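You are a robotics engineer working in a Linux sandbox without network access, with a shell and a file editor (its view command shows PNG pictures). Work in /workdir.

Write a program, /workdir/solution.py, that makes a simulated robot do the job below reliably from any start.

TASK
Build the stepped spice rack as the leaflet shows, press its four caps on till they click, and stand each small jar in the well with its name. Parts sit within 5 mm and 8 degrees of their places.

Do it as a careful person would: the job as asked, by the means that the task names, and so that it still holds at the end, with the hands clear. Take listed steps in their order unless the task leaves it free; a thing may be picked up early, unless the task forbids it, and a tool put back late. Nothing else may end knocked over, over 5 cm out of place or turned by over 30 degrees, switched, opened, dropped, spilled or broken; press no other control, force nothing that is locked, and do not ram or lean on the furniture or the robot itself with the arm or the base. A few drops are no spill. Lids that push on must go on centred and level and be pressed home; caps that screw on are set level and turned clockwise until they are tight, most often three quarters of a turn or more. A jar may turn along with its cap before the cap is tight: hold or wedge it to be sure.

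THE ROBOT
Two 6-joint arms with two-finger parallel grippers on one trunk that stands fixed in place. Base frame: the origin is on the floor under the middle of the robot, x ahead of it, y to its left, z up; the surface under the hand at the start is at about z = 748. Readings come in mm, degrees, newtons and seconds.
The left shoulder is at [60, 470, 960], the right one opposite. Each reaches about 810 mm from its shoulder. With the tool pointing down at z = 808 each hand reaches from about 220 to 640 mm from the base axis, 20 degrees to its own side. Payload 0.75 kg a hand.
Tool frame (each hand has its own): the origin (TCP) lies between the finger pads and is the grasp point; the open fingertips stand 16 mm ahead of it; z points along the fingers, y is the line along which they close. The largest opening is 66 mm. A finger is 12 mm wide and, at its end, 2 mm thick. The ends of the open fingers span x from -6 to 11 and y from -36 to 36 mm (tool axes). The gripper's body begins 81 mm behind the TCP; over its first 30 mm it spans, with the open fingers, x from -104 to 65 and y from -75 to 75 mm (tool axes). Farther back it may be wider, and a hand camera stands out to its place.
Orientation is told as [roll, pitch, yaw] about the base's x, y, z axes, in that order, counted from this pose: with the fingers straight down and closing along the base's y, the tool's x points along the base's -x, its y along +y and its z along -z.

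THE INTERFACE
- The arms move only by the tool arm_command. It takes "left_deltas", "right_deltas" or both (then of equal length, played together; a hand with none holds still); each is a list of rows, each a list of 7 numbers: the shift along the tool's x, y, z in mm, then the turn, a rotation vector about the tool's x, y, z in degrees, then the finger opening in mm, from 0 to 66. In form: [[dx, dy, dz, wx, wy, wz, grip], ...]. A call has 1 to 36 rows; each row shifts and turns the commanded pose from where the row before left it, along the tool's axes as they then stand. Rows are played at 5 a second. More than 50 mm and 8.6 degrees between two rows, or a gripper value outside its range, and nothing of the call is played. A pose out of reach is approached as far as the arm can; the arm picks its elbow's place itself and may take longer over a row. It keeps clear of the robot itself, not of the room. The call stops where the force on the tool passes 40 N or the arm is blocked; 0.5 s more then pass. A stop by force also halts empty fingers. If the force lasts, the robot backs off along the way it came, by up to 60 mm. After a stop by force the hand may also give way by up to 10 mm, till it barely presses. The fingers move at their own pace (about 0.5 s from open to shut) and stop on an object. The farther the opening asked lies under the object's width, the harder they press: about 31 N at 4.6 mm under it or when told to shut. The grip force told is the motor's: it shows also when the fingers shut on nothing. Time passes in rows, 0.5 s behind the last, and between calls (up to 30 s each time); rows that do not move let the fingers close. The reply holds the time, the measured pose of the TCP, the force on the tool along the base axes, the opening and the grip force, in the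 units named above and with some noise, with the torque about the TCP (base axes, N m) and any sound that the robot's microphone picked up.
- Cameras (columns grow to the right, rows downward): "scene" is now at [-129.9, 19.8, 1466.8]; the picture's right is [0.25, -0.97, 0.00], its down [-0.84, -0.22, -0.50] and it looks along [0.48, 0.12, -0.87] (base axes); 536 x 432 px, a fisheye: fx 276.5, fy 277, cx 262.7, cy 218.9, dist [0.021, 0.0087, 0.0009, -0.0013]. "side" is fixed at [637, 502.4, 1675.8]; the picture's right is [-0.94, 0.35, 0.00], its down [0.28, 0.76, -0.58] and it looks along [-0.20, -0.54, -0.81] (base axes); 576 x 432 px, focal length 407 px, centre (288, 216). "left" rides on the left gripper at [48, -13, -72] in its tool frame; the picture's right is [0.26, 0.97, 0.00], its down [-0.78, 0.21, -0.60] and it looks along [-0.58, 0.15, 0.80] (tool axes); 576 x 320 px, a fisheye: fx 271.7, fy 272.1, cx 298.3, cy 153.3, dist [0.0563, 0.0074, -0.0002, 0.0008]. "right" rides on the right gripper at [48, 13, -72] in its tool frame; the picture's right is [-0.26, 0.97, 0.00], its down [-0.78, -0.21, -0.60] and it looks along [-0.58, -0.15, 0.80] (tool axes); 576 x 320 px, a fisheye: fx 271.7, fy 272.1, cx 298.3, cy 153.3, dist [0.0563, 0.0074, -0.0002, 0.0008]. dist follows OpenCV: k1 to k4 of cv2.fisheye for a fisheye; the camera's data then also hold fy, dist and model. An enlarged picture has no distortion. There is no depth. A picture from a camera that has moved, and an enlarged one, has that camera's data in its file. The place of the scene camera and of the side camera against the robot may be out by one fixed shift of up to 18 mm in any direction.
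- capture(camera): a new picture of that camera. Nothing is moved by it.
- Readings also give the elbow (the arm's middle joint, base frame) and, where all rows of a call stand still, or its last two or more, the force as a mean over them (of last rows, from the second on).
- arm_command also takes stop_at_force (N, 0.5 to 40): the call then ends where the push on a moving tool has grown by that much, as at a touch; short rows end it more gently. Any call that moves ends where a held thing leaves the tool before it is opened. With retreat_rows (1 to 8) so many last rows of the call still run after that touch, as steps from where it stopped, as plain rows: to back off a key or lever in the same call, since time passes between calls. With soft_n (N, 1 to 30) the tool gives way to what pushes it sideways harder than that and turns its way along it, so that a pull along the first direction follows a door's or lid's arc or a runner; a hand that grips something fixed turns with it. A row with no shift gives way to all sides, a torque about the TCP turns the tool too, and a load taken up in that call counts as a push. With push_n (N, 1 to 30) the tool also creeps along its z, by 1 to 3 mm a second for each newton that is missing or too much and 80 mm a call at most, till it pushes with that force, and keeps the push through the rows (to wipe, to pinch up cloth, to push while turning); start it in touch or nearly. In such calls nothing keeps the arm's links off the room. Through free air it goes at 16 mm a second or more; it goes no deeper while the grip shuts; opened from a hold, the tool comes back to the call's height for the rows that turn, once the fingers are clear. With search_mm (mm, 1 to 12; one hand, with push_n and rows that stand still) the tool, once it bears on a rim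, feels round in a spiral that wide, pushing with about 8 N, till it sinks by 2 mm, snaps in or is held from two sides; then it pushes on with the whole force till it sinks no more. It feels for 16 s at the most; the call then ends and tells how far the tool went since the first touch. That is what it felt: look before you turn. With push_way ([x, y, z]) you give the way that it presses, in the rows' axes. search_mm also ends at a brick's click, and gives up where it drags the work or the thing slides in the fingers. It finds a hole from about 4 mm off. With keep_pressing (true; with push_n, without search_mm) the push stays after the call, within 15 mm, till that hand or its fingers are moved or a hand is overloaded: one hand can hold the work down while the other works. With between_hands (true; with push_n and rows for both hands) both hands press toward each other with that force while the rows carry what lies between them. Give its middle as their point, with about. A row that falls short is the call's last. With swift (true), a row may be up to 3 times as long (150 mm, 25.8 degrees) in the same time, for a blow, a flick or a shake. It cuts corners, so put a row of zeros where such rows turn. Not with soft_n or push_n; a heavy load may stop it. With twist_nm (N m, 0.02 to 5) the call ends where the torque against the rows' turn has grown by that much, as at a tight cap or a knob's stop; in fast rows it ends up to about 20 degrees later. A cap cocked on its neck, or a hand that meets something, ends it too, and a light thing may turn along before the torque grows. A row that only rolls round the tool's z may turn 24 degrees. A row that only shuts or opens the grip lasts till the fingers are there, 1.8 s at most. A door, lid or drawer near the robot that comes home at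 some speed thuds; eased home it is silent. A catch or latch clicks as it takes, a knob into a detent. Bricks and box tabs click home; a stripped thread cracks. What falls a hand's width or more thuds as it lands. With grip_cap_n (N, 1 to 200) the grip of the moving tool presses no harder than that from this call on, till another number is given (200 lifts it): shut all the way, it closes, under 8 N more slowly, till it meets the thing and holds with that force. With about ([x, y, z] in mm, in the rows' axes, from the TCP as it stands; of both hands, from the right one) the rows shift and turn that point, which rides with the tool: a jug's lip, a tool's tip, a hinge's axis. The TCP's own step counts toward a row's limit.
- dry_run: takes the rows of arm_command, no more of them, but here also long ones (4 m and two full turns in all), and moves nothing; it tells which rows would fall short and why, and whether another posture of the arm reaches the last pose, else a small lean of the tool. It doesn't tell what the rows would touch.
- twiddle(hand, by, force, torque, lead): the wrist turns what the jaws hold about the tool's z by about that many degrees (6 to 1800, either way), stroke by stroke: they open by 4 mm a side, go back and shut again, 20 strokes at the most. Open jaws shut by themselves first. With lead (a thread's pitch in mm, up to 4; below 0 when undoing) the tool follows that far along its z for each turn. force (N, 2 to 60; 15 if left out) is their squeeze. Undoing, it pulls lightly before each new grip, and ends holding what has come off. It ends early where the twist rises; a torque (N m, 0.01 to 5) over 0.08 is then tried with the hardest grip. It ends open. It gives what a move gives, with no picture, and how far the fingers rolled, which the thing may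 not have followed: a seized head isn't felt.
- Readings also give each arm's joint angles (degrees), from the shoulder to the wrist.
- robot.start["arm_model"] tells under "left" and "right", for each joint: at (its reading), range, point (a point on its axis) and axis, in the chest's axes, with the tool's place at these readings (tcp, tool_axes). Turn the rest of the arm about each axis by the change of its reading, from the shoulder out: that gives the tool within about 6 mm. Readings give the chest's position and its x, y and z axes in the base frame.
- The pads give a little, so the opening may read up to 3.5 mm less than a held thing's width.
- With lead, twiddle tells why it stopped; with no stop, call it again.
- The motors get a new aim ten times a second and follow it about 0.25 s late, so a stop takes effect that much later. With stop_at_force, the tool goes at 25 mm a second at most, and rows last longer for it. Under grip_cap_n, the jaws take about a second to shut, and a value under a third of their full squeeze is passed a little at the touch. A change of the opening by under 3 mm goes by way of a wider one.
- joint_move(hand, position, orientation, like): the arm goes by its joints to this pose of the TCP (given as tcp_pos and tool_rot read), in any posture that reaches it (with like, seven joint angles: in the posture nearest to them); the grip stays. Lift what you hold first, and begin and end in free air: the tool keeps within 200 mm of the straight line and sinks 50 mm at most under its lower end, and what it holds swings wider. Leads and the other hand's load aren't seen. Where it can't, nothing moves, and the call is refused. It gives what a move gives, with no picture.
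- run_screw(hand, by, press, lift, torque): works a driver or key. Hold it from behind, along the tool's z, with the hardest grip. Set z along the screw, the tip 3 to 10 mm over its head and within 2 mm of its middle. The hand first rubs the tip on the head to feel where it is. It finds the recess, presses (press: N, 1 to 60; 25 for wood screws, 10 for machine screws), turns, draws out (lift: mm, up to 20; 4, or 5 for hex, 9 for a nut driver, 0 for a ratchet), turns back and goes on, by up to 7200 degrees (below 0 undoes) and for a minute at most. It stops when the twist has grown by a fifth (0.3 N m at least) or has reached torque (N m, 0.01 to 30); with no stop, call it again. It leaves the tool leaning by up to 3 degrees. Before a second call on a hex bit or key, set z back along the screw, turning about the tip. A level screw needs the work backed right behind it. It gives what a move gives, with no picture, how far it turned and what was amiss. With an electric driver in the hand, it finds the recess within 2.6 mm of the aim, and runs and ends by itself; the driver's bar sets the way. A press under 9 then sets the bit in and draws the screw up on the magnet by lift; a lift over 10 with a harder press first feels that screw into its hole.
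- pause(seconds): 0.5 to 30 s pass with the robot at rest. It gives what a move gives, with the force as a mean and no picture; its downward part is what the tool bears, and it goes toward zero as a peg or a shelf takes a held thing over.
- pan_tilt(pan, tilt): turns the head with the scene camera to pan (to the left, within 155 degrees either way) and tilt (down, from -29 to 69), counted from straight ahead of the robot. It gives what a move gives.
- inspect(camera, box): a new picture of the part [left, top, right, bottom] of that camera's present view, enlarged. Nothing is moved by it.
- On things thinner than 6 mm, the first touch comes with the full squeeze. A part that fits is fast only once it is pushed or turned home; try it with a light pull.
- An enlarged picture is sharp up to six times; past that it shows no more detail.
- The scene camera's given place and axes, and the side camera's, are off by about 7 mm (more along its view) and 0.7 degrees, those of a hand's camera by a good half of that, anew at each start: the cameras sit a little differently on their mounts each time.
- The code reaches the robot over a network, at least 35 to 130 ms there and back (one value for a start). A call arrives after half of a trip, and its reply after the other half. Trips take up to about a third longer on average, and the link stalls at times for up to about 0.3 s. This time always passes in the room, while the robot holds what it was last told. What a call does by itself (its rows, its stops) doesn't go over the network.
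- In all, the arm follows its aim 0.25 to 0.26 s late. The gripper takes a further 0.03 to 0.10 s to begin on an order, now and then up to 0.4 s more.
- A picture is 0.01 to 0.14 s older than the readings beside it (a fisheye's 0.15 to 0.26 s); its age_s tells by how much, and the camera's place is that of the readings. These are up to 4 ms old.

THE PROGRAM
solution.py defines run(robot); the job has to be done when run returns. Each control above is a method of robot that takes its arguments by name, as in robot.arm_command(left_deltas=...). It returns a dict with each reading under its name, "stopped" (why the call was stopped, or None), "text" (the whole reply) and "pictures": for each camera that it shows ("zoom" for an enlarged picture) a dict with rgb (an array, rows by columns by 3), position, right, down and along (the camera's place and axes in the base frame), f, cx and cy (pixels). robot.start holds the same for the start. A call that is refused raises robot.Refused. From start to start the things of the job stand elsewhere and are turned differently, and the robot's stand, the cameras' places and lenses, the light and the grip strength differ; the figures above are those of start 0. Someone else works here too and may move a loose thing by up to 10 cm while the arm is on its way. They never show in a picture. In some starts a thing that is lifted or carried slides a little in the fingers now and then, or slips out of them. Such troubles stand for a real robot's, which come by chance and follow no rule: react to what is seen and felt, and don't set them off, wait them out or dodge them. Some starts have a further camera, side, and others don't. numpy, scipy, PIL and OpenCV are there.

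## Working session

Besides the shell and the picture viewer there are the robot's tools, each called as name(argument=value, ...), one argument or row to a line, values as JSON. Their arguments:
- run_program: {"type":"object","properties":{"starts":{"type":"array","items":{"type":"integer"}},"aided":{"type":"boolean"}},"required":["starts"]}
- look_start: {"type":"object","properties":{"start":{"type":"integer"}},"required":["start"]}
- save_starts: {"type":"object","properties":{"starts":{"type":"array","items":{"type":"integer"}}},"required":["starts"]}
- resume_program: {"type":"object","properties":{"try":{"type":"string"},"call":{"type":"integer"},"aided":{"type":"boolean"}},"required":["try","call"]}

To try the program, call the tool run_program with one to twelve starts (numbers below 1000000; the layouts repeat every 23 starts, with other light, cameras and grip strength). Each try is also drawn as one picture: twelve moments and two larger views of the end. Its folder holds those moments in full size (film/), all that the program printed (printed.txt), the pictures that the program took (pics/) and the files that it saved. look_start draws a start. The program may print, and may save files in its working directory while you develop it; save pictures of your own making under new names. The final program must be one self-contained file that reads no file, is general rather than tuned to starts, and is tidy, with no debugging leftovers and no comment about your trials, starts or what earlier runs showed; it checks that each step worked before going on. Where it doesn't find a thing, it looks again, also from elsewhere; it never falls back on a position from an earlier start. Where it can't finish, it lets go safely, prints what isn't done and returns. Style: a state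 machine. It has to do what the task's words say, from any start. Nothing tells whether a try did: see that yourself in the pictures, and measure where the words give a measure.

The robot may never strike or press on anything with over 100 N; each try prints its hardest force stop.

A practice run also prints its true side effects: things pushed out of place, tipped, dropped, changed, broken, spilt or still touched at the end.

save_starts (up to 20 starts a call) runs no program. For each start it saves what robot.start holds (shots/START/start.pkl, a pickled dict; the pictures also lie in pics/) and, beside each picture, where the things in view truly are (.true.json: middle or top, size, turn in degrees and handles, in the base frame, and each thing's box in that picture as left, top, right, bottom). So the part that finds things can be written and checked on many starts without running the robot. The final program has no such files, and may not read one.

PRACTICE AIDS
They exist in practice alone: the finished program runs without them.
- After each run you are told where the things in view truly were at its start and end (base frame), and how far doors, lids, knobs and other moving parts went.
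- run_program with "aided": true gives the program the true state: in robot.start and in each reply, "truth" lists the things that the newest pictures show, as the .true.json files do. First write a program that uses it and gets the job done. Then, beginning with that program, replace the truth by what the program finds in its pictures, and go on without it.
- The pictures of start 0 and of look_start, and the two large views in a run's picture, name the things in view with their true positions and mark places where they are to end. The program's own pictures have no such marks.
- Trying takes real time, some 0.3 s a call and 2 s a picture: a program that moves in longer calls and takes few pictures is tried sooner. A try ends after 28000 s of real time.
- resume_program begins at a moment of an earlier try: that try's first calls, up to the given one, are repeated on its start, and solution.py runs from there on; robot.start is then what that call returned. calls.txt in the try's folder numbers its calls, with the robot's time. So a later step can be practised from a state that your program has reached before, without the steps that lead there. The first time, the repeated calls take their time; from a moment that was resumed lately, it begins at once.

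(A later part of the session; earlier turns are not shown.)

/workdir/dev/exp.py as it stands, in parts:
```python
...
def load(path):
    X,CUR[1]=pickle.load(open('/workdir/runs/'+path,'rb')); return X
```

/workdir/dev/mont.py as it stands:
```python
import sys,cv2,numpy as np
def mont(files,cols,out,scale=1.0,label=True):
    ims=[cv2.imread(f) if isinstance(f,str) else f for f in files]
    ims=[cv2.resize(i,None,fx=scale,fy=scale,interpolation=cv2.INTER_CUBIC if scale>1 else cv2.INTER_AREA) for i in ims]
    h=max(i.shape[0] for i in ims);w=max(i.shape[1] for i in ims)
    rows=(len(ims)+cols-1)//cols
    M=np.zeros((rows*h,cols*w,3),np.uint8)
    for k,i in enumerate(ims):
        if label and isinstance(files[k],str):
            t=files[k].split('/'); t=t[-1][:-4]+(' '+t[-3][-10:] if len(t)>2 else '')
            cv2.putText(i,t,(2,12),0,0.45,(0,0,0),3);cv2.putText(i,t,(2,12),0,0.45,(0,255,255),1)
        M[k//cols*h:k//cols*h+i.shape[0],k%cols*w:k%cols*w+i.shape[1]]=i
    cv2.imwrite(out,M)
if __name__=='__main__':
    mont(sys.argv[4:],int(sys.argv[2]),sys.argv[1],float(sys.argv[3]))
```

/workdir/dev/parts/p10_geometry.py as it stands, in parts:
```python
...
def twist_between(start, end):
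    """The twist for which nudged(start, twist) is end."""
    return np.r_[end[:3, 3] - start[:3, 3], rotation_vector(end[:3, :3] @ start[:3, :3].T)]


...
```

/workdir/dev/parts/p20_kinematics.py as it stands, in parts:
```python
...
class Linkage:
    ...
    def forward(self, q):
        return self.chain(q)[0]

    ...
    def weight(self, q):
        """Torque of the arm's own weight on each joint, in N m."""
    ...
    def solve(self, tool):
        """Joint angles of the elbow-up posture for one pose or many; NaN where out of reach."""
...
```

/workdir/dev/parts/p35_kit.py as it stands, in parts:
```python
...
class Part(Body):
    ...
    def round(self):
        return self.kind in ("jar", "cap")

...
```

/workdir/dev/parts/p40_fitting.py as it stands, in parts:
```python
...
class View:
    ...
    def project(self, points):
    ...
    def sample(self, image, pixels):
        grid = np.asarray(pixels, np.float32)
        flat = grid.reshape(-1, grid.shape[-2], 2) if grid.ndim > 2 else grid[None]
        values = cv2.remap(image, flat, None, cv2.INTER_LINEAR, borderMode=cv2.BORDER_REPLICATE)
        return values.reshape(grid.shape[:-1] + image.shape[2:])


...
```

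```bash
cd /workdir; head -24 runs/021_start23/log.txt; tail -22 runs/021_start23/log.txt | cut -c1-200 | tail -19; grep -c refused runs/021*/log.txt
```

```text
0 0 1.9 [ 0.74 -0.41  0.55  0.12 -0.11 -0.21] [-0.1  -0.03 -0.03  0.09 -0.1   0.07]
0 1 1.0 [ 0.83 -0.08 -0.55 -0.02 -0.27  0.03] [-0.    0.02  0.07 -0.05 -0.34 -0.12]
0 2 0.9 [ 0.13  0.48 -0.75 -0.27 -0.12  0.1 ] [ 0.17  0.07 -0.02 -0.31 -0.14  0.14]
0 3 0.8 [ 0.52 -0.24 -0.25 -0.18 -0.11  0.22] [ 0.03  0.09 -0.14 -0.2   0.03 -0.12]
0 4 0.9 [ 1.06 -0.01 -0.35 -0.   -0.23  0.19] [-0.02  0.12 -0.11 -0.02 -0.15 -0.26]
0 5 0.9 [ 0.18 -0.88 -0.65 -0.16  0.09 -0.02] [-0.06  0.09 -0.06 -0.16  0.09  0.05]
1 0 2.5 [-0.71  0.83 -0.72  0.09 -0.18  0.17] [ 0.15 -0.09  0.32 -0.11 -0.4   0.05]
1 1 0.9 [ 0.44  0.02 -0.32 -0.17 -0.07 -0.02] [ 0.02  0.15 -0.19 -0.15  0.14  0.03]
1 2 0.9 [ 0.03  0.37  0.18 -0.02 -0.17 -0.03] [ 0.08  0.01 -0.03 -0.17 -0.04  0.15]
1 3 0.9 [ 0.82  0.52 -0.12  0.16 -0.34 -0.14] [ 0.03 -0.02  0.1  -0.23 -0.36  0.28]
1 4 0.9 [ 0.35  0.17 -0.92 -0.11  0.05 -0.16] [-0.01  0.22 -0.2  -0.03  0.12  0.14]
1 5 0.8 [ 0.07 -0.09 -0.42 -0.26  0.13  0.04] [ 0.    0.22 -0.32 -0.01  0.37 -0.1 ]
2 0 1.3 [ 0.52 -1.61 -1.05  0.04  0.05 -0.14] [-0.2  -0.08  0.33  0.06 -0.24 -0.05]
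2 1 0.9 [ 0.09  0.16 -1.65 -0.05 -0.02  0.05] [ 0.03  0.09  0.16 -0.06 -0.24  0.  ]
2 2 0.9 [ 0.16  0.29 -0.05  0.07 -0.1   0.18] [ 0.01 -0.04  0.08  0.01 -0.17 -0.15]
2 3 0.9 [ 0.9  -0.36 -0.95 -0.17  0.12  0.16] [-0.06  0.33 -0.41 -0.07  0.25 -0.22]
2 4 0.9 [ 0.06 -0.47 -0.35  0.01 -0.03 -0.05] [-0.04 -0.06  0.18 -0.01 -0.15  0.02]
2 5 0.9 [ 0.53 -0.31 -0.95  0.11  0.02 -0.04] [-0.1   0.08  0.04  0.11 -0.16 -0.06]
3 0 1.6 [-2.26  1.59 -0.24  0.06 -0.17  0.28] [ 0.34 -0.02  0.12 -0.19 -0.19  0.18]
3 1 0.9 [-0.06  0.26  0.66  0.19 -0.07  0.11] [ 0.   -0.13  0.13  0.01 -0.22 -0.04]
3 2 0.9 [-0.1   0.71 -0.14  0.04 -0.01 -0.  ] [ 0.04  0.1  -0.14  0.    0.01  0.04]
3 3 0.9 [ 0.17  0.77 -0.74 -0.09 -0.14  0.  ] [ 0.08  0.22 -0.19 -0.21  0.04  0.14]
3 4 0.9 [-0.04 -0.11 -1.24 -0.16 -0.    0.09] [ 0.02  0.12  0.03 -0.06 -0.03 -0.05]
3 5 0.9 [-0.11  0.33  0.46  0.04 -0.28  0.18] [ 0.1  -0.09  0.13 -0.29 -0.19  0.07]
left_tcp_pos: [149.6, 718.7, 1101.1]
left_tool_rot: [-0.2, -0.4, 60.0]
left_wrist_force: [-0.5, -0.6, -0.3]
left_wrist_torque: [0.02, 0.01, 0.05]
left_width: 65.8
left_finger_force: 0.1
left_joint angles: [-70.3, -17.7, 0.0, 100.6, 0.2, 96.8, -10.4]
left_elbow: [45.0, 436.1, 1264.6]
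right_tcp_pos: [375.7, -415.8, 935.9]
right_tool_rot: [1.0, -14.8, -11.3]
right_wrist_force: [1.0, 1.1, 4.6]
right_wrist_torque: [0.04, 0.2, -0.05]
right_width: 65.9
right_finger_force: 0.1
right_joint angles: [13.0, -10.3, 0.0, 127.4, -6.8, 49.2, 28.0]
right_elbow: [65.2, -467.8, 1265.9]
chest position: [-0.0, 0.2, 960.1]
chest axes: [[1.0, 0.0, 0.0], [0.0, 1.0, 0.0], [0.0, 0.0, 1.0]]
head pan, tilt: [-0.1, 48.0]
runs/021_start23/log.txt:0
runs/021_start24/log.txt:0
runs/021_start26/log.txt:0
runs/021_start29/log.txt:0
```

```bash
cd /workdir; cat > dev/t14.py <<'E'
from viz import *
import glob
allD=[]
for f in sorted(glob.glob('/workdir/runs/021_*/D.pkl')):
    D=pickle.load(open(f,'rb')); allD+=D
    for k in ((0,),(1,),(2,3,5),(4,)):
        E=np.array([twist_between(d['L'].forward(d['goal']),d['L'].forward(d['q2'])) for d in D if d['k'] in k])
        print(f[-14:-6],k,E.mean(0),E.std(0))
    print('  dt',[ (round(float(np.abs(d['goal']-d['q0']).max())),round(d['dt'],1)) for d in D if d['k']==0][:8])
D=allD
G=np.array([d['L'].weight(d['goal']) for d in D]); way=np.array([d['goal']-d['q0'] for d in D]); lag=np.array([d['cmd']-d['q2'] for d in D]); moved=np.array([d['q2']-d['q0'] for d in D])
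for j in range(6):
    s=np.sign(way[:,j]); a=np.abs(way[:,j])
    out=[]
    for lo,hi in((0,.1),(.1,.3),(.3,1),(1,4),(4,200)):
        m=(a>=lo)&(a<hi)
        if m.sum()<8: continue
        X=np.c_[np.ones(m.sum()),-G[m,j],s[m],s[m]*np.abs(G[m,j])*(j==1)]
        c=np.linalg.solve(X.T@X+np.diag([.5,.01,0,.5]),X.T@lag[m,j]); out.append('%g:%d %s r%.2f'%(lo,m.sum(),c,(lag[m,j]-X@c).std()))
    print(j,'G %.1f±%.1f'%(G[:,j].mean(),G[:,j].std())); print('   '+'\n   '.join(out))
E
cd dev; python3 t14.py
```

```text
_start23 (0,) [ 0.09  0.01 -0.66 -0.    0.01  0.01] [0.86 0.73 0.47 0.08 0.14 0.15]
_start23 (1,) [ 0.56  0.14  0.09  0.02 -0.14 -0.03] [0.32 0.42 0.64 0.14 0.11 0.14]
_start23 (2, 3, 5) [ 0.42  0.08 -0.07 -0.   -0.05 -0.03] [0.4  0.45 0.66 0.14 0.16 0.13]
_start23 (4,) [ 0.24  0.14 -0.68  0.02 -0.01 -0.01] [0.42 0.47 0.67 0.11 0.15 0.13]
  dt [(86, 1.9), (136, 2.5), (23, 1.3), (34, 1.6), (52, 1.6), (43, 1.7), (43, 1.5), (78, 1.8)]
_start24 (0,) [ 0.16 -0.38 -0.55  0.04 -0.02 -0.08] [0.7  0.84 0.33 0.07 0.14 0.17]
_start24 (1,) [ 0.37 -0.03 -0.08  0.02 -0.03  0.03] [0.36 0.48 0.69 0.14 0.13 0.11]
_start24 (2, 3, 5) [ 0.32  0.02 -0.09  0.01 -0.03  0.01] [0.35 0.49 0.77 0.11 0.15 0.14]
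_start24 (4,) [ 0.37 -0.08 -0.59  0.05  0.02  0.02] [0.55 0.46 0.61 0.15 0.17 0.15]
  dt [(29, 1.3), (51, 1.5), (111, 2.2), (74, 1.8), (43, 1.7), (45, 1.7), (35, 1.5), (48, 1.8)]
_start26 (0,) [-0.06 -0.4  -0.31  0.04 -0.04  0.02] [0.84 0.73 0.61 0.14 0.11 0.14]
_start26 (1,) [ 0.15 -0.13 -0.21  0.02 -0.01 -0.01] [0.31 0.47 0.5  0.1  0.12 0.13]
_start26 (2, 3, 5) [ 0.1  -0.04 -0.25  0.06 -0.   -0.01] [0.52 0.55 0.67 0.14 0.16 0.15]
_start26 (4,) [ 0.18 -0.11 -0.41  0.08 -0.01  0.  ] [0.52 0.56 0.56 0.13 0.09 0.18]
  dt [(42, 1.3), (37, 1.3), (48, 1.4), (74, 1.6), (73, 2.2), (70, 1.6), (23, 1.2), (31, 1.2)]
_start29 (0,) [ 0.17 -0.09 -0.35 -0.07  0.01 -0.06] [0.71 1.11 0.59 0.11 0.14 0.19]
_start29 (1,) [ 0.24  0.24  0.11 -0.04 -0.07 -0.  ] [0.19 0.32 0.7  0.12 0.12 0.18]
_start29 (2, 3, 5) [ 0.16  0.09 -0.25  0.01 -0.04  0.06] [0.31 0.41 0.59 0.12 0.12 0.14]
_start29 (4,) [ 0.04 -0.05 -0.16  0.02  0.01 -0.03] [0.3  0.36 0.48 0.12 0.1  0.13]
  dt [(34, 1.3), (16, 1.2), (43, 1.7), (109, 2.2), (87, 2.5), (55, 1.6), (14, 1.1), (47, 1.8)]
0 G 0.0±0.0
   0:112 [-0.    0.    0.14  0.  ] r0.04
   0.1:131 [-0.    0.    0.17  0.  ] r0.07
   0.3:78 [0.   0.   0.19 0.  ] r0.08
   1:8 [0.   0.   0.19 0.  ] r0.07
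   4:55 [-0.03  0.    0.03  0.  ] r0.12
1 G 6.7±1.4
   0:35 [-0.02  0.15  0.13  0.08] r0.08
   0.1:78 [-0.04  0.14  0.05  0.1 ] r0.10
   0.3:164 [-0.03  0.15  0.13  0.09] r0.10
   1:53 [-0.02  0.15  0.05  0.1 ] r0.11
   4:54 [0.1  0.16 0.43 0.04] r0.11
2 G 3.8±0.2
   0:23 [0.04 0.14 0.33 0.  ] r0.08
   0.1:30 [0.09 0.15 0.29 0.  ] r0.13
   0.3:110 [0.08 0.15 0.36 0.  ] r0.18
   1:140 [0.12 0.16 0.42 0.  ] r0.17
   4:81 [-0.07  0.1   0.35  0.  ] r0.18
3 G 0.0±0.1
   0:72 [0.04 0.32 0.07 0.  ] r0.12
   0.1:91 [0.03 0.32 0.12 0.  ] r0.13
   0.3:153 [0.02 0.22 0.19 0.  ] r0.15
   1:24 [0.05 0.87 0.12 0.  ] r0.10
   4:44 [0.07 0.56 0.09 0.  ] r0.10
4 G 0.1±0.1
   0:11 [-0.02  0.06  0.14  0.  ] r0.10
   0.1:23 [0.01 0.14 0.06 0.  ] r0.17
   0.3:86 [0.1  0.47 0.18 0.  ] r0.21
   1:161 [-0.03  0.18  0.15  0.  ] r0.20
   4:103 [0.02 0.38 0.11 0.  ] r0.19
5 G -0.0±0.0
   0:54 [-0.01  0.03  0.07  0.  ] r0.12
   0.1:84 [-0.02  0.03  0.12  0.  ] r0.16
   0.3:140 [-0.03  0.15  0.18  0.  ] r0.20
   1:46 [-0.02 -0.01  0.15  0.  ] r0.20
   4:60 [-0.05 -0.    0.17  0.  ] r0.14
```

```bash
cd /workdir
mkdir -p data; for d in runs/018_start* runs/019_start* runs/020_start*; do s=${d##*start}; cp $d/tiles.pkl data/tiles$s.pkl; done; ls data | wc -l
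cat > dev/data.py <<'E'
from viz import *
import json,glob
def tiles(s):
    wide,V,arms=pickle.load(open('/workdir/data/tiles%d.pkl'%s,'rb'))
    for v in V+[wide]: v.tone=cv2.GaussianBlur(np.log(v.rgb.astype(np.float32)+24.0),(0,0),0.7)
    return wide,V
def true(s):
    T={}
    for f in sorted(glob.glob(f'/workdir/shots/{s%23}/pics/*.true.json')):
        for t in json.load(open(f))['things']: T[(t['name'],tuple(t['centre']))]=t
    return list(T.values())
E
cat > dev/t15.py <<'E'
from data import *
import sys
out=[]
for s in map(int,sys.argv[1:]):
    wide,V=tiles(s)
    xs=np.arange(1150,220,-1.25);ys=np.arange(750,-750,-1.25)
    P=np.stack(np.broadcast_arrays(xs[:,None],ys[None],760.),-1)
    im=wide.sample(wide.rgb,wide.project(P))//2; best=np.zeros(im.shape[:2])
    for v in V:
        px=v.project(P); m=np.minimum(px,v.width-1-px).min(-1); k=m>best
        im[k]=v.sample(v.rgb,px)[k]; best[k]=m[k]
    out.append(im[:,:,::-1]); print(V[0].focal)
cv2.imwrite('/workdir/v/a.jpg',np.vstack(out))
E
cd dev; python3 t15.py 2 14
```

```text
23
[1101.4 1101.4]
[1099.4 1099.4]
```

View /workdir/v/a.jpg

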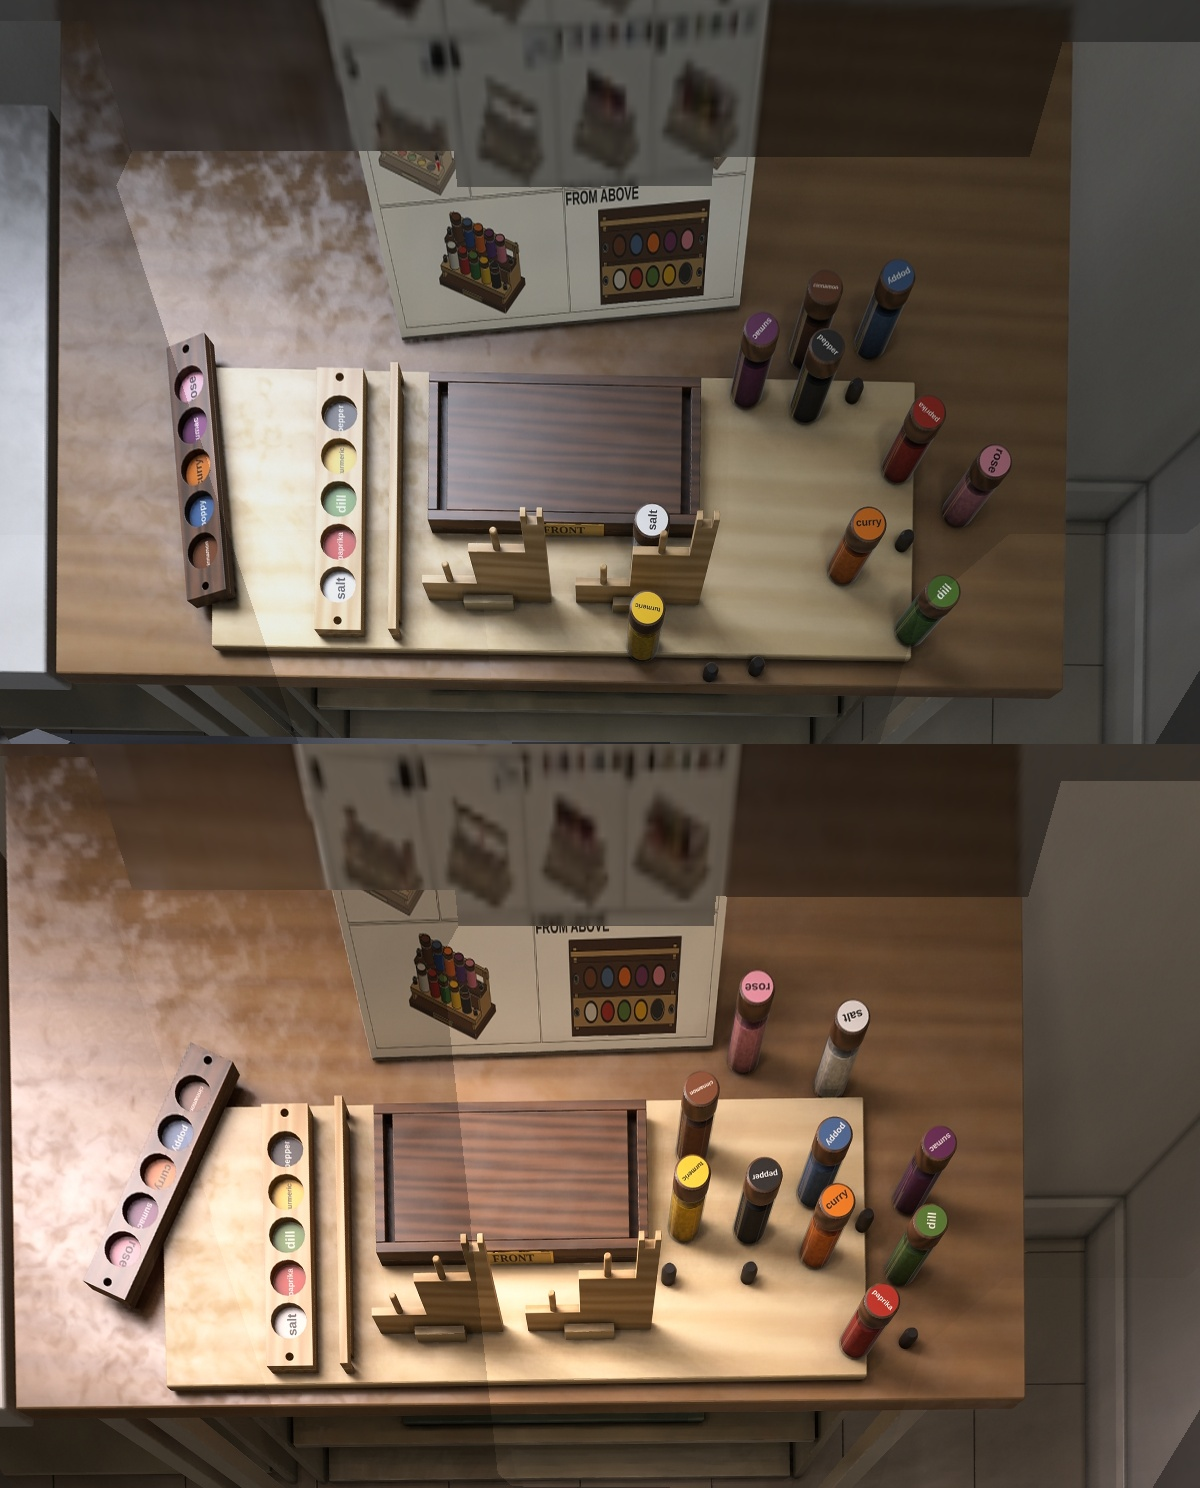

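```bash
cd /workdir; ls dev dev/parts data | head -100; wc -l dev/parts/*.py dev/*.py
```

```text
data:
tiles0.pkl
tiles1.pkl
tiles10.pkl
tiles11.pkl
tiles12.pkl
tiles13.pkl
tiles14.pkl
tiles15.pkl
tiles16.pkl
tiles17.pkl
tiles18.pkl
tiles19.pkl
tiles2.pkl
tiles20.pkl
tiles21.pkl
tiles22.pkl
tiles3.pkl
tiles4.pkl
tiles5.pkl
tiles6.pkl
tiles7.pkl
tiles8.pkl
tiles9.pkl

dev:
__pycache__
cam22.pkl
data.py
exp.py
kitparam.py
lib.py
lst.py
mont.py
parts
plot.py
raw.py
t1.py
t10.py
t11.py
t12.py
t13.py
t14.py
t15.py
t2.py
t3.py
t4.py
t5.py
t6.py
t6b.py
t7.py
t8.py
t9.py
views.pkl
viz.py

dev/parts:
p10_geometry.py
p20_kinematics.py
p30_shapes.py
p35_kit.py
p40_fitting.py
p45_gripper.py
p50_arm.py
p60_world.py
   87 dev/parts/p10_geometry.py
   89 dev/parts/p20_kinematics.py
  133 dev/parts/p30_shapes.py
  105 dev/parts/p35_kit.py
  244 dev/parts/p40_fitting.py
   42 dev/parts/p45_gripper.py
  191 dev/parts/p50_arm.py
  130 dev/parts/p60_world.py
   11 dev/data.py
   46 dev/exp.py
   43 dev/kitparam.py
    4 dev/lib.py
    9 dev/lst.py
   15 dev/mont.py
   15 dev/plot.py
   32 dev/raw.py
   13 dev/t1.py
    8 dev/t10.py
   27 dev/t11.py
   21 dev/t12.py
   45 dev/t13.py
   20 dev/t14.py
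   13 dev/t15.py
   25 dev/t2.py
   14 dev/t3.py
    9 dev/t4.py
   26 dev/t5.py
   37 dev/t6.py
   37 dev/t6b.py
   14 dev/t7.py
   20 dev/t8.py
   13 dev/t9.py
   27 dev/viz.py
 1565 total
```

```bash
cd /workdir; cat dev/parts/p10_geometry.py dev/parts/p20_kinematics.py dev/parts/p30_shapes.py dev/parts/p35_kit.py
```

```text
import math

import cv2
import numpy as np
from scipy.spatial import ConvexHull
from scipy.spatial.transform import Rotation

# ----------------------------------------------------------------------------------------------
# Rigid poses (4 x 4 matrices, millimetres)
# ----------------------------------------------------------------------------------------------

UP = np.array([0.0, 0.0, 1.0])
FINGERS_DOWN = np.diag([-1.0, 1.0, -1.0])


def unit(v):
    v = np.asarray(v, float)
    return v / np.maximum(np.linalg.norm(v, axis=-1, keepdims=True), 1e-12)


def length(v):
    return float(np.linalg.norm(v))


def wrap(degrees):
    return (degrees + 180.0) % 360.0 - 180.0


def rotation(vector):
    """Rotation matrix of a rotation vector in degrees."""
    return cv2.Rodrigues(np.radians(np.asarray(vector, float)))[0]


def rotation_vector(matrix):
    return np.degrees(Rotation.from_matrix(matrix).as_rotvec())


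def pose(position=(0, 0, 0), axes=None):
    result = np.eye(4)
    result[:3, 3] = position
    if axes is not None:
        result[:3, :3] = axes
    return result


def flat_pose(x, y, z, yaw):
    return pose((x, y, z), rotation((0, 0, yaw)))


def inverse(frame):
    return pose(-frame[:3, :3].T @ frame[:3, 3], frame[:3, :3].T)


def place(frame, points):
    return np.asarray(points, float) @ frame[:3, :3].T + frame[:3, 3]


def shifted(frame, offset):
    return pose(frame[:3, 3] + offset, frame[:3, :3])


def nudged(frame, twist, centre=None):
    """The frame shifted by twist[:3] and turned by twist[3:] about a centre, in world axes."""
    centre = frame[:3, 3] if centre is None else centre
    turn = rotation(twist[3:])
    return pose(centre + twist[:3] + turn @ (frame[:3, 3] - centre), turn @ frame[:3, :3])


def twist_between(start, end):
    """The twist for which nudged(start, twist) is end."""
    return np.r_[end[:3, 3] - start[:3, 3], rotation_vector(end[:3, :3] @ start[:3, :3].T)]


def yaw_of(frame):
    return math.degrees(math.atan2(frame[1, 0], frame[0, 0]))


def lean_of(frame):
    """Degrees between the frame's z axis and the vertical."""
    return math.degrees(math.acos(np.clip(frame[2, 2], -1.0, 1.0)))


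def tool_axes(heading, tilt=0.0):
    """Fingers down, then tilted forward toward the heading; the hand camera trails behind."""
    return rotation((0, 0, heading)) @ rotation((0, -tilt, 0)) @ FINGERS_DOWN


# ----------------------------------------------------------------------------------------------
# Arm kinematics
# ----------------------------------------------------------------------------------------------

HANDS = ("left", "right")
UPPER_ARM = np.array([60.0, 0.0, 300.0])
FOREARM = 300.0
WRIST_TO_TCP = 200.0
JOINT_LOW = np.array([-170.0, -100.0, 6.0, -170.0, -100.0, -170.0])
JOINT_HIGH = np.array([170.0, 68.0, 174.0, 170.0, 122.0, 170.0])


def about_y(degrees):
    c, s = math.cos(math.radians(degrees)), math.sin(math.radians(degrees))
    return np.array([[c, 0.0, s], [0.0, 1.0, 0.0], [-s, 0.0, c]])


def about_z(degrees):
    c, s = math.cos(math.radians(degrees)), math.sin(math.radians(degrees))
    return np.array([[c, -s, 0.0], [s, c, 0.0], [0.0, 0.0, 1.0]])


class Linkage:
    """One arm: waist, shoulder, elbow, forearm roll, wrist pitch and tool roll, in degrees."""

    def __init__(self, shoulder, mirrored):
        self.shoulder = np.asarray(shoulder, float)
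        self.sign = -1.0 if mirrored else 1.0

    def chain(self, q):
        """Tool pose, a point on each joint's axis, and each axis."""
        s = self.sign
        waist = about_z(s * q[0])
        upper = waist @ about_y(q[1])
        fore = upper @ about_y(q[2])
        rolled = fore @ about_z(s * q[3])
        hand = rolled @ about_y(q[4])
        elbow = self.shoulder + upper @ UPPER_ARM
        wrist = elbow + FOREARM * fore[:, 2]
        tool = pose(wrist + WRIST_TO_TCP * hand[:, 2], hand @ about_z(s * q[5]))
        points = np.array([self.shoulder, self.shoulder, elbow, wrist, wrist, wrist])
        axes = np.array([s * UP, waist[:, 1], waist[:, 1], s * fore[:, 2], rolled[:, 1],
                         s * hand[:, 2]])
        return tool, points, axes

    def forward(self, q):
        return self.chain(q)[0]

    def jacobian(self, q, point=None):
        """Twist (mm, degrees) of a point that rides with the tool, for one degree of each joint."""
        tool, points, axes = self.chain(q)
        point = tool[:3, 3] if point is None else point
        return np.vstack([np.radians(np.cross(axes, point - points)).T, axes.T])

    def weight(self, q):
        """Torque of the arm's own weight on each joint, in N m."""
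        tool, points, axes = self.chain(q)
        centres = ((points[1] + points[2]) / 2, 0.45 * points[2] + 0.55 * points[3],
                   place(tool, (-10.0, 0.0, -120.0)))
        torque = np.zeros(6)
        for centre, newtons, joints in zip(centres, (7.8, 6.9, 8.8), (2, 3, 6)):
            lever = (centre - points[:joints]) / 1000.0
            torque[:joints] += newtons * (lever[:, 0] * axes[:joints, 1]
                                          - lever[:, 1] * axes[:joints, 0])
        return torque

    def solve(self, tool):
        """Joint angles of the elbow-up posture for one pose or many; NaN where out of reach."""
        reach = tool[..., :3, 3] - WRIST_TO_TCP * tool[..., :3, 2] - self.shoulder
        span, upper = np.linalg.norm(reach, axis=-1), length(UPPER_ARM)
        span = np.where((span > 60.0) & (span < upper + FOREARM), span, np.nan)
        azimuth = np.arctan2(reach[..., 1], reach[..., 0])
        slope = np.arctan2(np.hypot(reach[..., 0], reach[..., 1]), reach[..., 2])
        bend = np.arccos((span**2 - upper**2 - FOREARM**2) / (2 * upper * FOREARM))
        rise = np.arccos((span**2 + upper**2 - FOREARM**2) / (2 * span * upper))
        crook, dip = math.atan2(UPPER_ARM[0], UPPER_ARM[2]), slope - rise + bend
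        out = np.stack([np.cos(azimuth), np.sin(azimuth), 0.0 * azimuth], axis=-1)
        sine, cosine = np.sin(dip)[..., None], np.cos(dip)[..., None]
        forearm = np.stack([cosine * out - sine * UP, np.cross(UP, out), sine * out + cosine * UP],
                           axis=-2)
        wrist = forearm @ tool[..., :3, :3]
        pitch = np.arccos(np.clip(wrist[..., 2, 2], -1.0, 1.0))
        twist = np.arctan2(wrist[..., 1, 2], wrist[..., 0, 2])
        roll = np.arctan2(wrist[..., 2, 1], -wrist[..., 2, 0])
        s = self.sign
        return np.degrees(np.stack([s * azimuth, slope - rise - crook, bend + crook, s * twist,
                                    pitch, s * roll], axis=-1))


# ----------------------------------------------------------------------------------------------
# Shapes: convex solids (for sight lines and clearance) and the outlines that a camera sees
# ----------------------------------------------------------------------------------------------

class Shape:
    """A body made of boxes, convex hulls and solids of revolution about z, in its own frame."""

    def __init__(self):
        self.boxes, self.drums, self.hulls = [], [], []
        self.lines, self.rings, self.turned = [], [], []

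    def box(self, low, high, outlined=True):
        low, high = np.array(low, float), np.array(high, float)
        self.boxes.append((low, high))
        if outlined:
            self.prism([(low[0], low[2]), (high[0], low[2]), (high[0], high[2]),
                        (low[0], high[2])], low[1], high[1])
        return self

    def prism(self, profile, near, far):
        """Outline of an (x, z) profile drawn out along y."""
        for y in (near, far):
            self.loop([(x, y, z) for x, z in profile])
        self.lines += [(np.array([x, near, z]), np.array([x, far, z])) for x, z in profile]
        return self

    def loop(self, corners):
        corners = np.array(corners, float)
        self.lines += list(zip(corners, np.roll(corners, -1, axis=0)))
        return self

    def drum(self, x, y, radius, bottom, top):
        self.drums.append((x, y, radius, bottom, top))
        return self

    def hull(self, points):
        self.hulls.append(np.unique(ConvexHull(points).equations.round(6), axis=0))
        return self

    def ring(self, x, y, z, radius):
        self.rings.append((np.array([x, y, z], float), radius))
        return self

    def lathe(self, x, y, profile):
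        """Silhouette of a (radius, z) profile, given from the bottom up."""
        self.turned += [(np.array([x, y, 0.0]), a, b) for a, b in zip(profile, profile[1:])]
        return self

    def bounds(self):
        lows = [low for low, _ in self.boxes] + [(x - r, y - r, z) for x, y, r, z, _ in self.drums]
        highs = [top for _, top in self.boxes] + [(x + r, y + r, z) for x, y, r, _, z in self.drums]
        return np.min(lows, axis=0), np.max(highs, axis=0)

    def outline(self, eye, focal, pitch):
        """Points about pitch pixels apart on all edges, and half the edge piece at each."""
        lines = list(self.lines)
        for centre, (r0, z0), (r1, z1) in self.turned:
            seen = eye - centre
            distance = math.hypot(seen[0], seen[1])
            facing = (r0 + (seen[2] - z0) * (r1 - r0) / (z1 - z0)) / max(distance, 1e-6)
            if abs(facing) < 1.0:
                for side in (-1.0, 1.0):
                    angle = math.atan2(seen[1], seen[0]) + side * math.acos(facing)
                    out = np.array([math.cos(angle), math.sin(angle), 0.0])
                    lines.append((centre + r0 * out + z0 * UP, centre + r1 * out + z1 * UP))
        points, halves = [], []
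        for a, b in lines:
            ends = [np.linalg.norm(p - eye) for p in (a, (a + b) / 2, b)]
            count = int(np.clip(round(length(b - a) * focal / np.mean(ends) / pitch), 1, 60))
            points.append(a + np.outer((np.arange(count) + 0.5) / count, b - a))
            halves.append(np.tile((b - a) * 0.38 / count, (count, 1)))
        for centre, radius in self.rings:
            pixels = radius * focal / length(centre - eye)
            count = int(np.clip(2 * math.pi * pixels / pitch, 10, 48))
            angle = np.arange(count) * 2 * math.pi / count
            out = np.c_[np.cos(angle), np.sin(angle), np.zeros(count)]
            half = radius * min(2.4 / count, math.sqrt(0.5 / pixels))
            points.append(centre + radius * out)
            halves.append(np.cross(UP, out) * half)
        if not points:
            return np.zeros((0, 3)), np.zeros((0, 3))
        return np.vstack(points), np.vstack(halves)

    def blocks(self, eye, points, margin):
        """Whether the solids, grown by margin, cut each sight line from the eye to a point."""
        ray = points - eye
        ray = np.where(np.abs(ray) < 1e-9, 1e-9, ray)
        hit = np.zeros(len(points), bool)
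        for low, high in self.boxes:
            t0, t1 = (low - margin - eye) / ray, (high + margin - eye) / ray
            enter, leave = np.minimum(t0, t1).max(axis=1), np.maximum(t0, t1).min(axis=1)
            hit |= (enter < leave) & (enter < 1.0) & (leave > 0.0)
        for faces in self.hulls:
            rate = ray @ faces[:, :3].T + 1e-12
            t = (margin - faces[:, :3] @ eye - faces[:, 3]) / rate
            enter = np.where(rate < 0.0, t, -np.inf).max(axis=1)
            leave = np.where(rate > 0.0, t, np.inf).min(axis=1)
            hit |= (enter < leave) & (enter < 1.0) & (leave > 0.0)
        for x, y, radius, bottom, top in self.drums:
            offset = eye[:2] - (x, y)
            a, b = (ray[:, :2] ** 2).sum(axis=1), ray[:, :2] @ offset
            root = b * b - a * (offset @ offset - (radius + margin) ** 2)
            width = np.sqrt(np.maximum(root, 0.0))
            t0, t1 = (bottom - margin - eye[2]) / ray[:, 2], (top + margin - eye[2]) / ray[:, 2]
            enter = np.maximum((-b - width) / a, np.minimum(t0, t1))
            leave = np.minimum((-b + width) / a, np.maximum(t0, t1))
            hit |= (root > 0.0) & (enter < leave) & (enter < 1.0) & (leave > 0.0)
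        return hit

    def distance(self, points):
        """Signed distance from each point to the solids."""
        nearest = np.full(len(points), np.inf)
        gaps = [np.maximum(low - points, points - high) for low, high in self.boxes]
        gaps += [np.c_[np.hypot(points[:, 0] - x, points[:, 1] - y) - radius,
                       np.maximum(bottom - points[:, 2], points[:, 2] - top)]
                 for x, y, radius, bottom, top in self.drums]
        for gap in gaps:
            outside = np.sqrt((np.maximum(gap, 0.0) ** 2).sum(axis=1))
            nearest = np.minimum(nearest, outside + np.minimum(gap.max(axis=1), 0.0))
        return nearest


class Body:
    """A shape at a pose."""

    def __init__(self, shape, frame, name=""):
        self.shape, self.frame, self.name = shape, frame, name

    @property
    def position(self):
        return self.frame[:3, 3]


# ----------------------------------------------------------------------------------------------
# The kit. Each part's origin is the middle of its underside. In the finished rack x runs from
# the front to the back and y to the left.
# ----------------------------------------------------------------------------------------------

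BOARD_THICKNESS = 12.0
PLINTH_HEIGHT, GROOVE_DEPTH = 20.0, 12.0
SIDE_Y = 145.0
LOW_PEG, HIGH_PEG = (-42.4, 30.0), (21.0, 78.0)
PEG_HEIGHT = 24.0
SHELF_THICKNESS, WELL_DEPTH, WELL_PITCH = 14.0, 8.0, 51.0
RAIL_SEAT = (63.5, 105.0)
JAR_RADIUS, JAR_HEIGHT = 20.0, 70.0
CAP_RADIUS, CAP_HEIGHT = 9.0, 18.0


def plinth_shape():
    shape = Shape().box((-88, -162, 0), (88, 162, PLINTH_HEIGHT))
    for y in (SIDE_Y, -SIDE_Y):
        shape.loop([(x, y + across, PLINTH_HEIGHT) for x, across in
                    ((-75.6, -5.5), (75.6, -5.5), (75.6, 5.5), (-75.6, 5.5))])
    return shape


def side_shape():
    low, high = LOW_PEG[1], HIGH_PEG[1]
    shape = Shape().prism([(-75, 0), (75, 0), (75, 125), (69, 125), (69, 115), (58, 115), (58, 125),
                           (52, 125), (52, high), (-10, high), (-10, low), (-75, low)], -5, 5)
    for front, back, top in ((-75, 75, low), (-10, 75, high), (52, 75, 115), (52, 58, 125),
                             (69, 75, 125)):
        shape.box((front, -5, 0), (back, 5, top), outlined=False)
    for x, z in (LOW_PEG, HIGH_PEG):
        shape.drum(x, 0, 4.0, z, z + PEG_HEIGHT - 0.5).ring(x, 0, z + PEG_HEIGHT - 0.2, 3.5)
        shape.lathe(x, 0, [(4.0, z), (4.0, z + PEG_HEIGHT - 1.0)])
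    return shape


def shelf_shape():
    shape = Shape().box((-28, -156, 0), (28, 156, SHELF_THICKNESS))
    for well in range(-2, 3):
        shape.ring(0, well * WELL_PITCH, SHELF_THICKNESS, 21.0)
    for y in (SIDE_Y, -SIDE_Y):
        shape.ring(0, y, SHELF_THICKNESS, 4.5)
    return shape


def rail_shape():
    inner, outer = SIDE_Y - 5.8, SIDE_Y + 5.8
    shape = Shape()
    for near, far, bottom in ((-158, 158, 10), (-inner, inner, 0), (outer, 158, 0),
                              (-158, -outer, 0)):
        shape.box((-5, near, bottom), (5, far, 20), outlined=False)
    half = [(inner, 0), (inner, 10), (outer, 10), (outer, 0), (158, 0), (158, 20)]
    profile = half + [(-y, z) for y, z in reversed(half)]
    for x in (-5, 5):
        shape.loop([(x, y, z) for y, z in profile])
    shape.lines += [(np.array([-5.0, y, z]), np.array([5.0, y, z])) for y, z in profile]
    return shape


def jar_shape():
    glass, lid = 18.6, 55.5
    shape = Shape().drum(0, 0, glass, 0, lid).drum(0, 0, JAR_RADIUS, lid, JAR_HEIGHT)
    for z, radius in ((JAR_HEIGHT, JAR_RADIUS), (JAR_HEIGHT, 17.6), (lid, JAR_RADIUS), (1, glass)):
        shape.ring(0, 0, z, radius)
    shape.lathe(0, 0, [(glass, 2), (glass, lid - 6.0)])
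    return shape.lathe(0, 0, [(JAR_RADIUS, lid), (JAR_RADIUS, JAR_HEIGHT)])


def cap_shape():
    shoulder, crown = 14.0, 6.0
    shape = Shape().drum(0, 0, CAP_RADIUS, 0, shoulder).drum(0, 0, crown, 0, CAP_HEIGHT)
    shape.ring(0, 0, CAP_HEIGHT, crown).ring(0, 0, 0, CAP_RADIUS)
    return shape.lathe(0, 0, [(CAP_RADIUS, 0), (CAP_RADIUS, shoulder), (crown, CAP_HEIGHT)])


SHAPES = {"plinth": plinth_shape(), "side": side_shape(), "shelf": shelf_shape(),
          "rail": rail_shape(), "jar": jar_shape(), "cap": cap_shape(),
          "holder": Shape().box((-30, 5.6, 0), (30, 16, 13)).box((-30, -16, 0), (30, -5.6, 13))}


class Part(Body):
    """A thing of the job. A loose one may be anywhere; a mounted one rides with the plinth."""

    def __init__(self, kind, frame, name=""):
        super().__init__(SHAPES[kind], frame, name or kind)
        self.kind = kind
        self.mounted = False

    @property
    def round(self):
        return self.kind in ("jar", "cap")

    @property
    def middle(self):
        return place(self.frame, np.mean(self.shape.bounds(), axis=0))

    def scatter(self, shift, turn):
        """Spread of the pose in world axes, without the idle spin of a round part."""
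        scatter = spread(shift, turn)
        if self.round:
            scatter[3:] -= np.outer(self.frame[:3, 2], self.frame[:3, 2]) @ scatter[3:]
        return np.where(np.abs(scatter) > 1e-6, scatter, 0.0)
```

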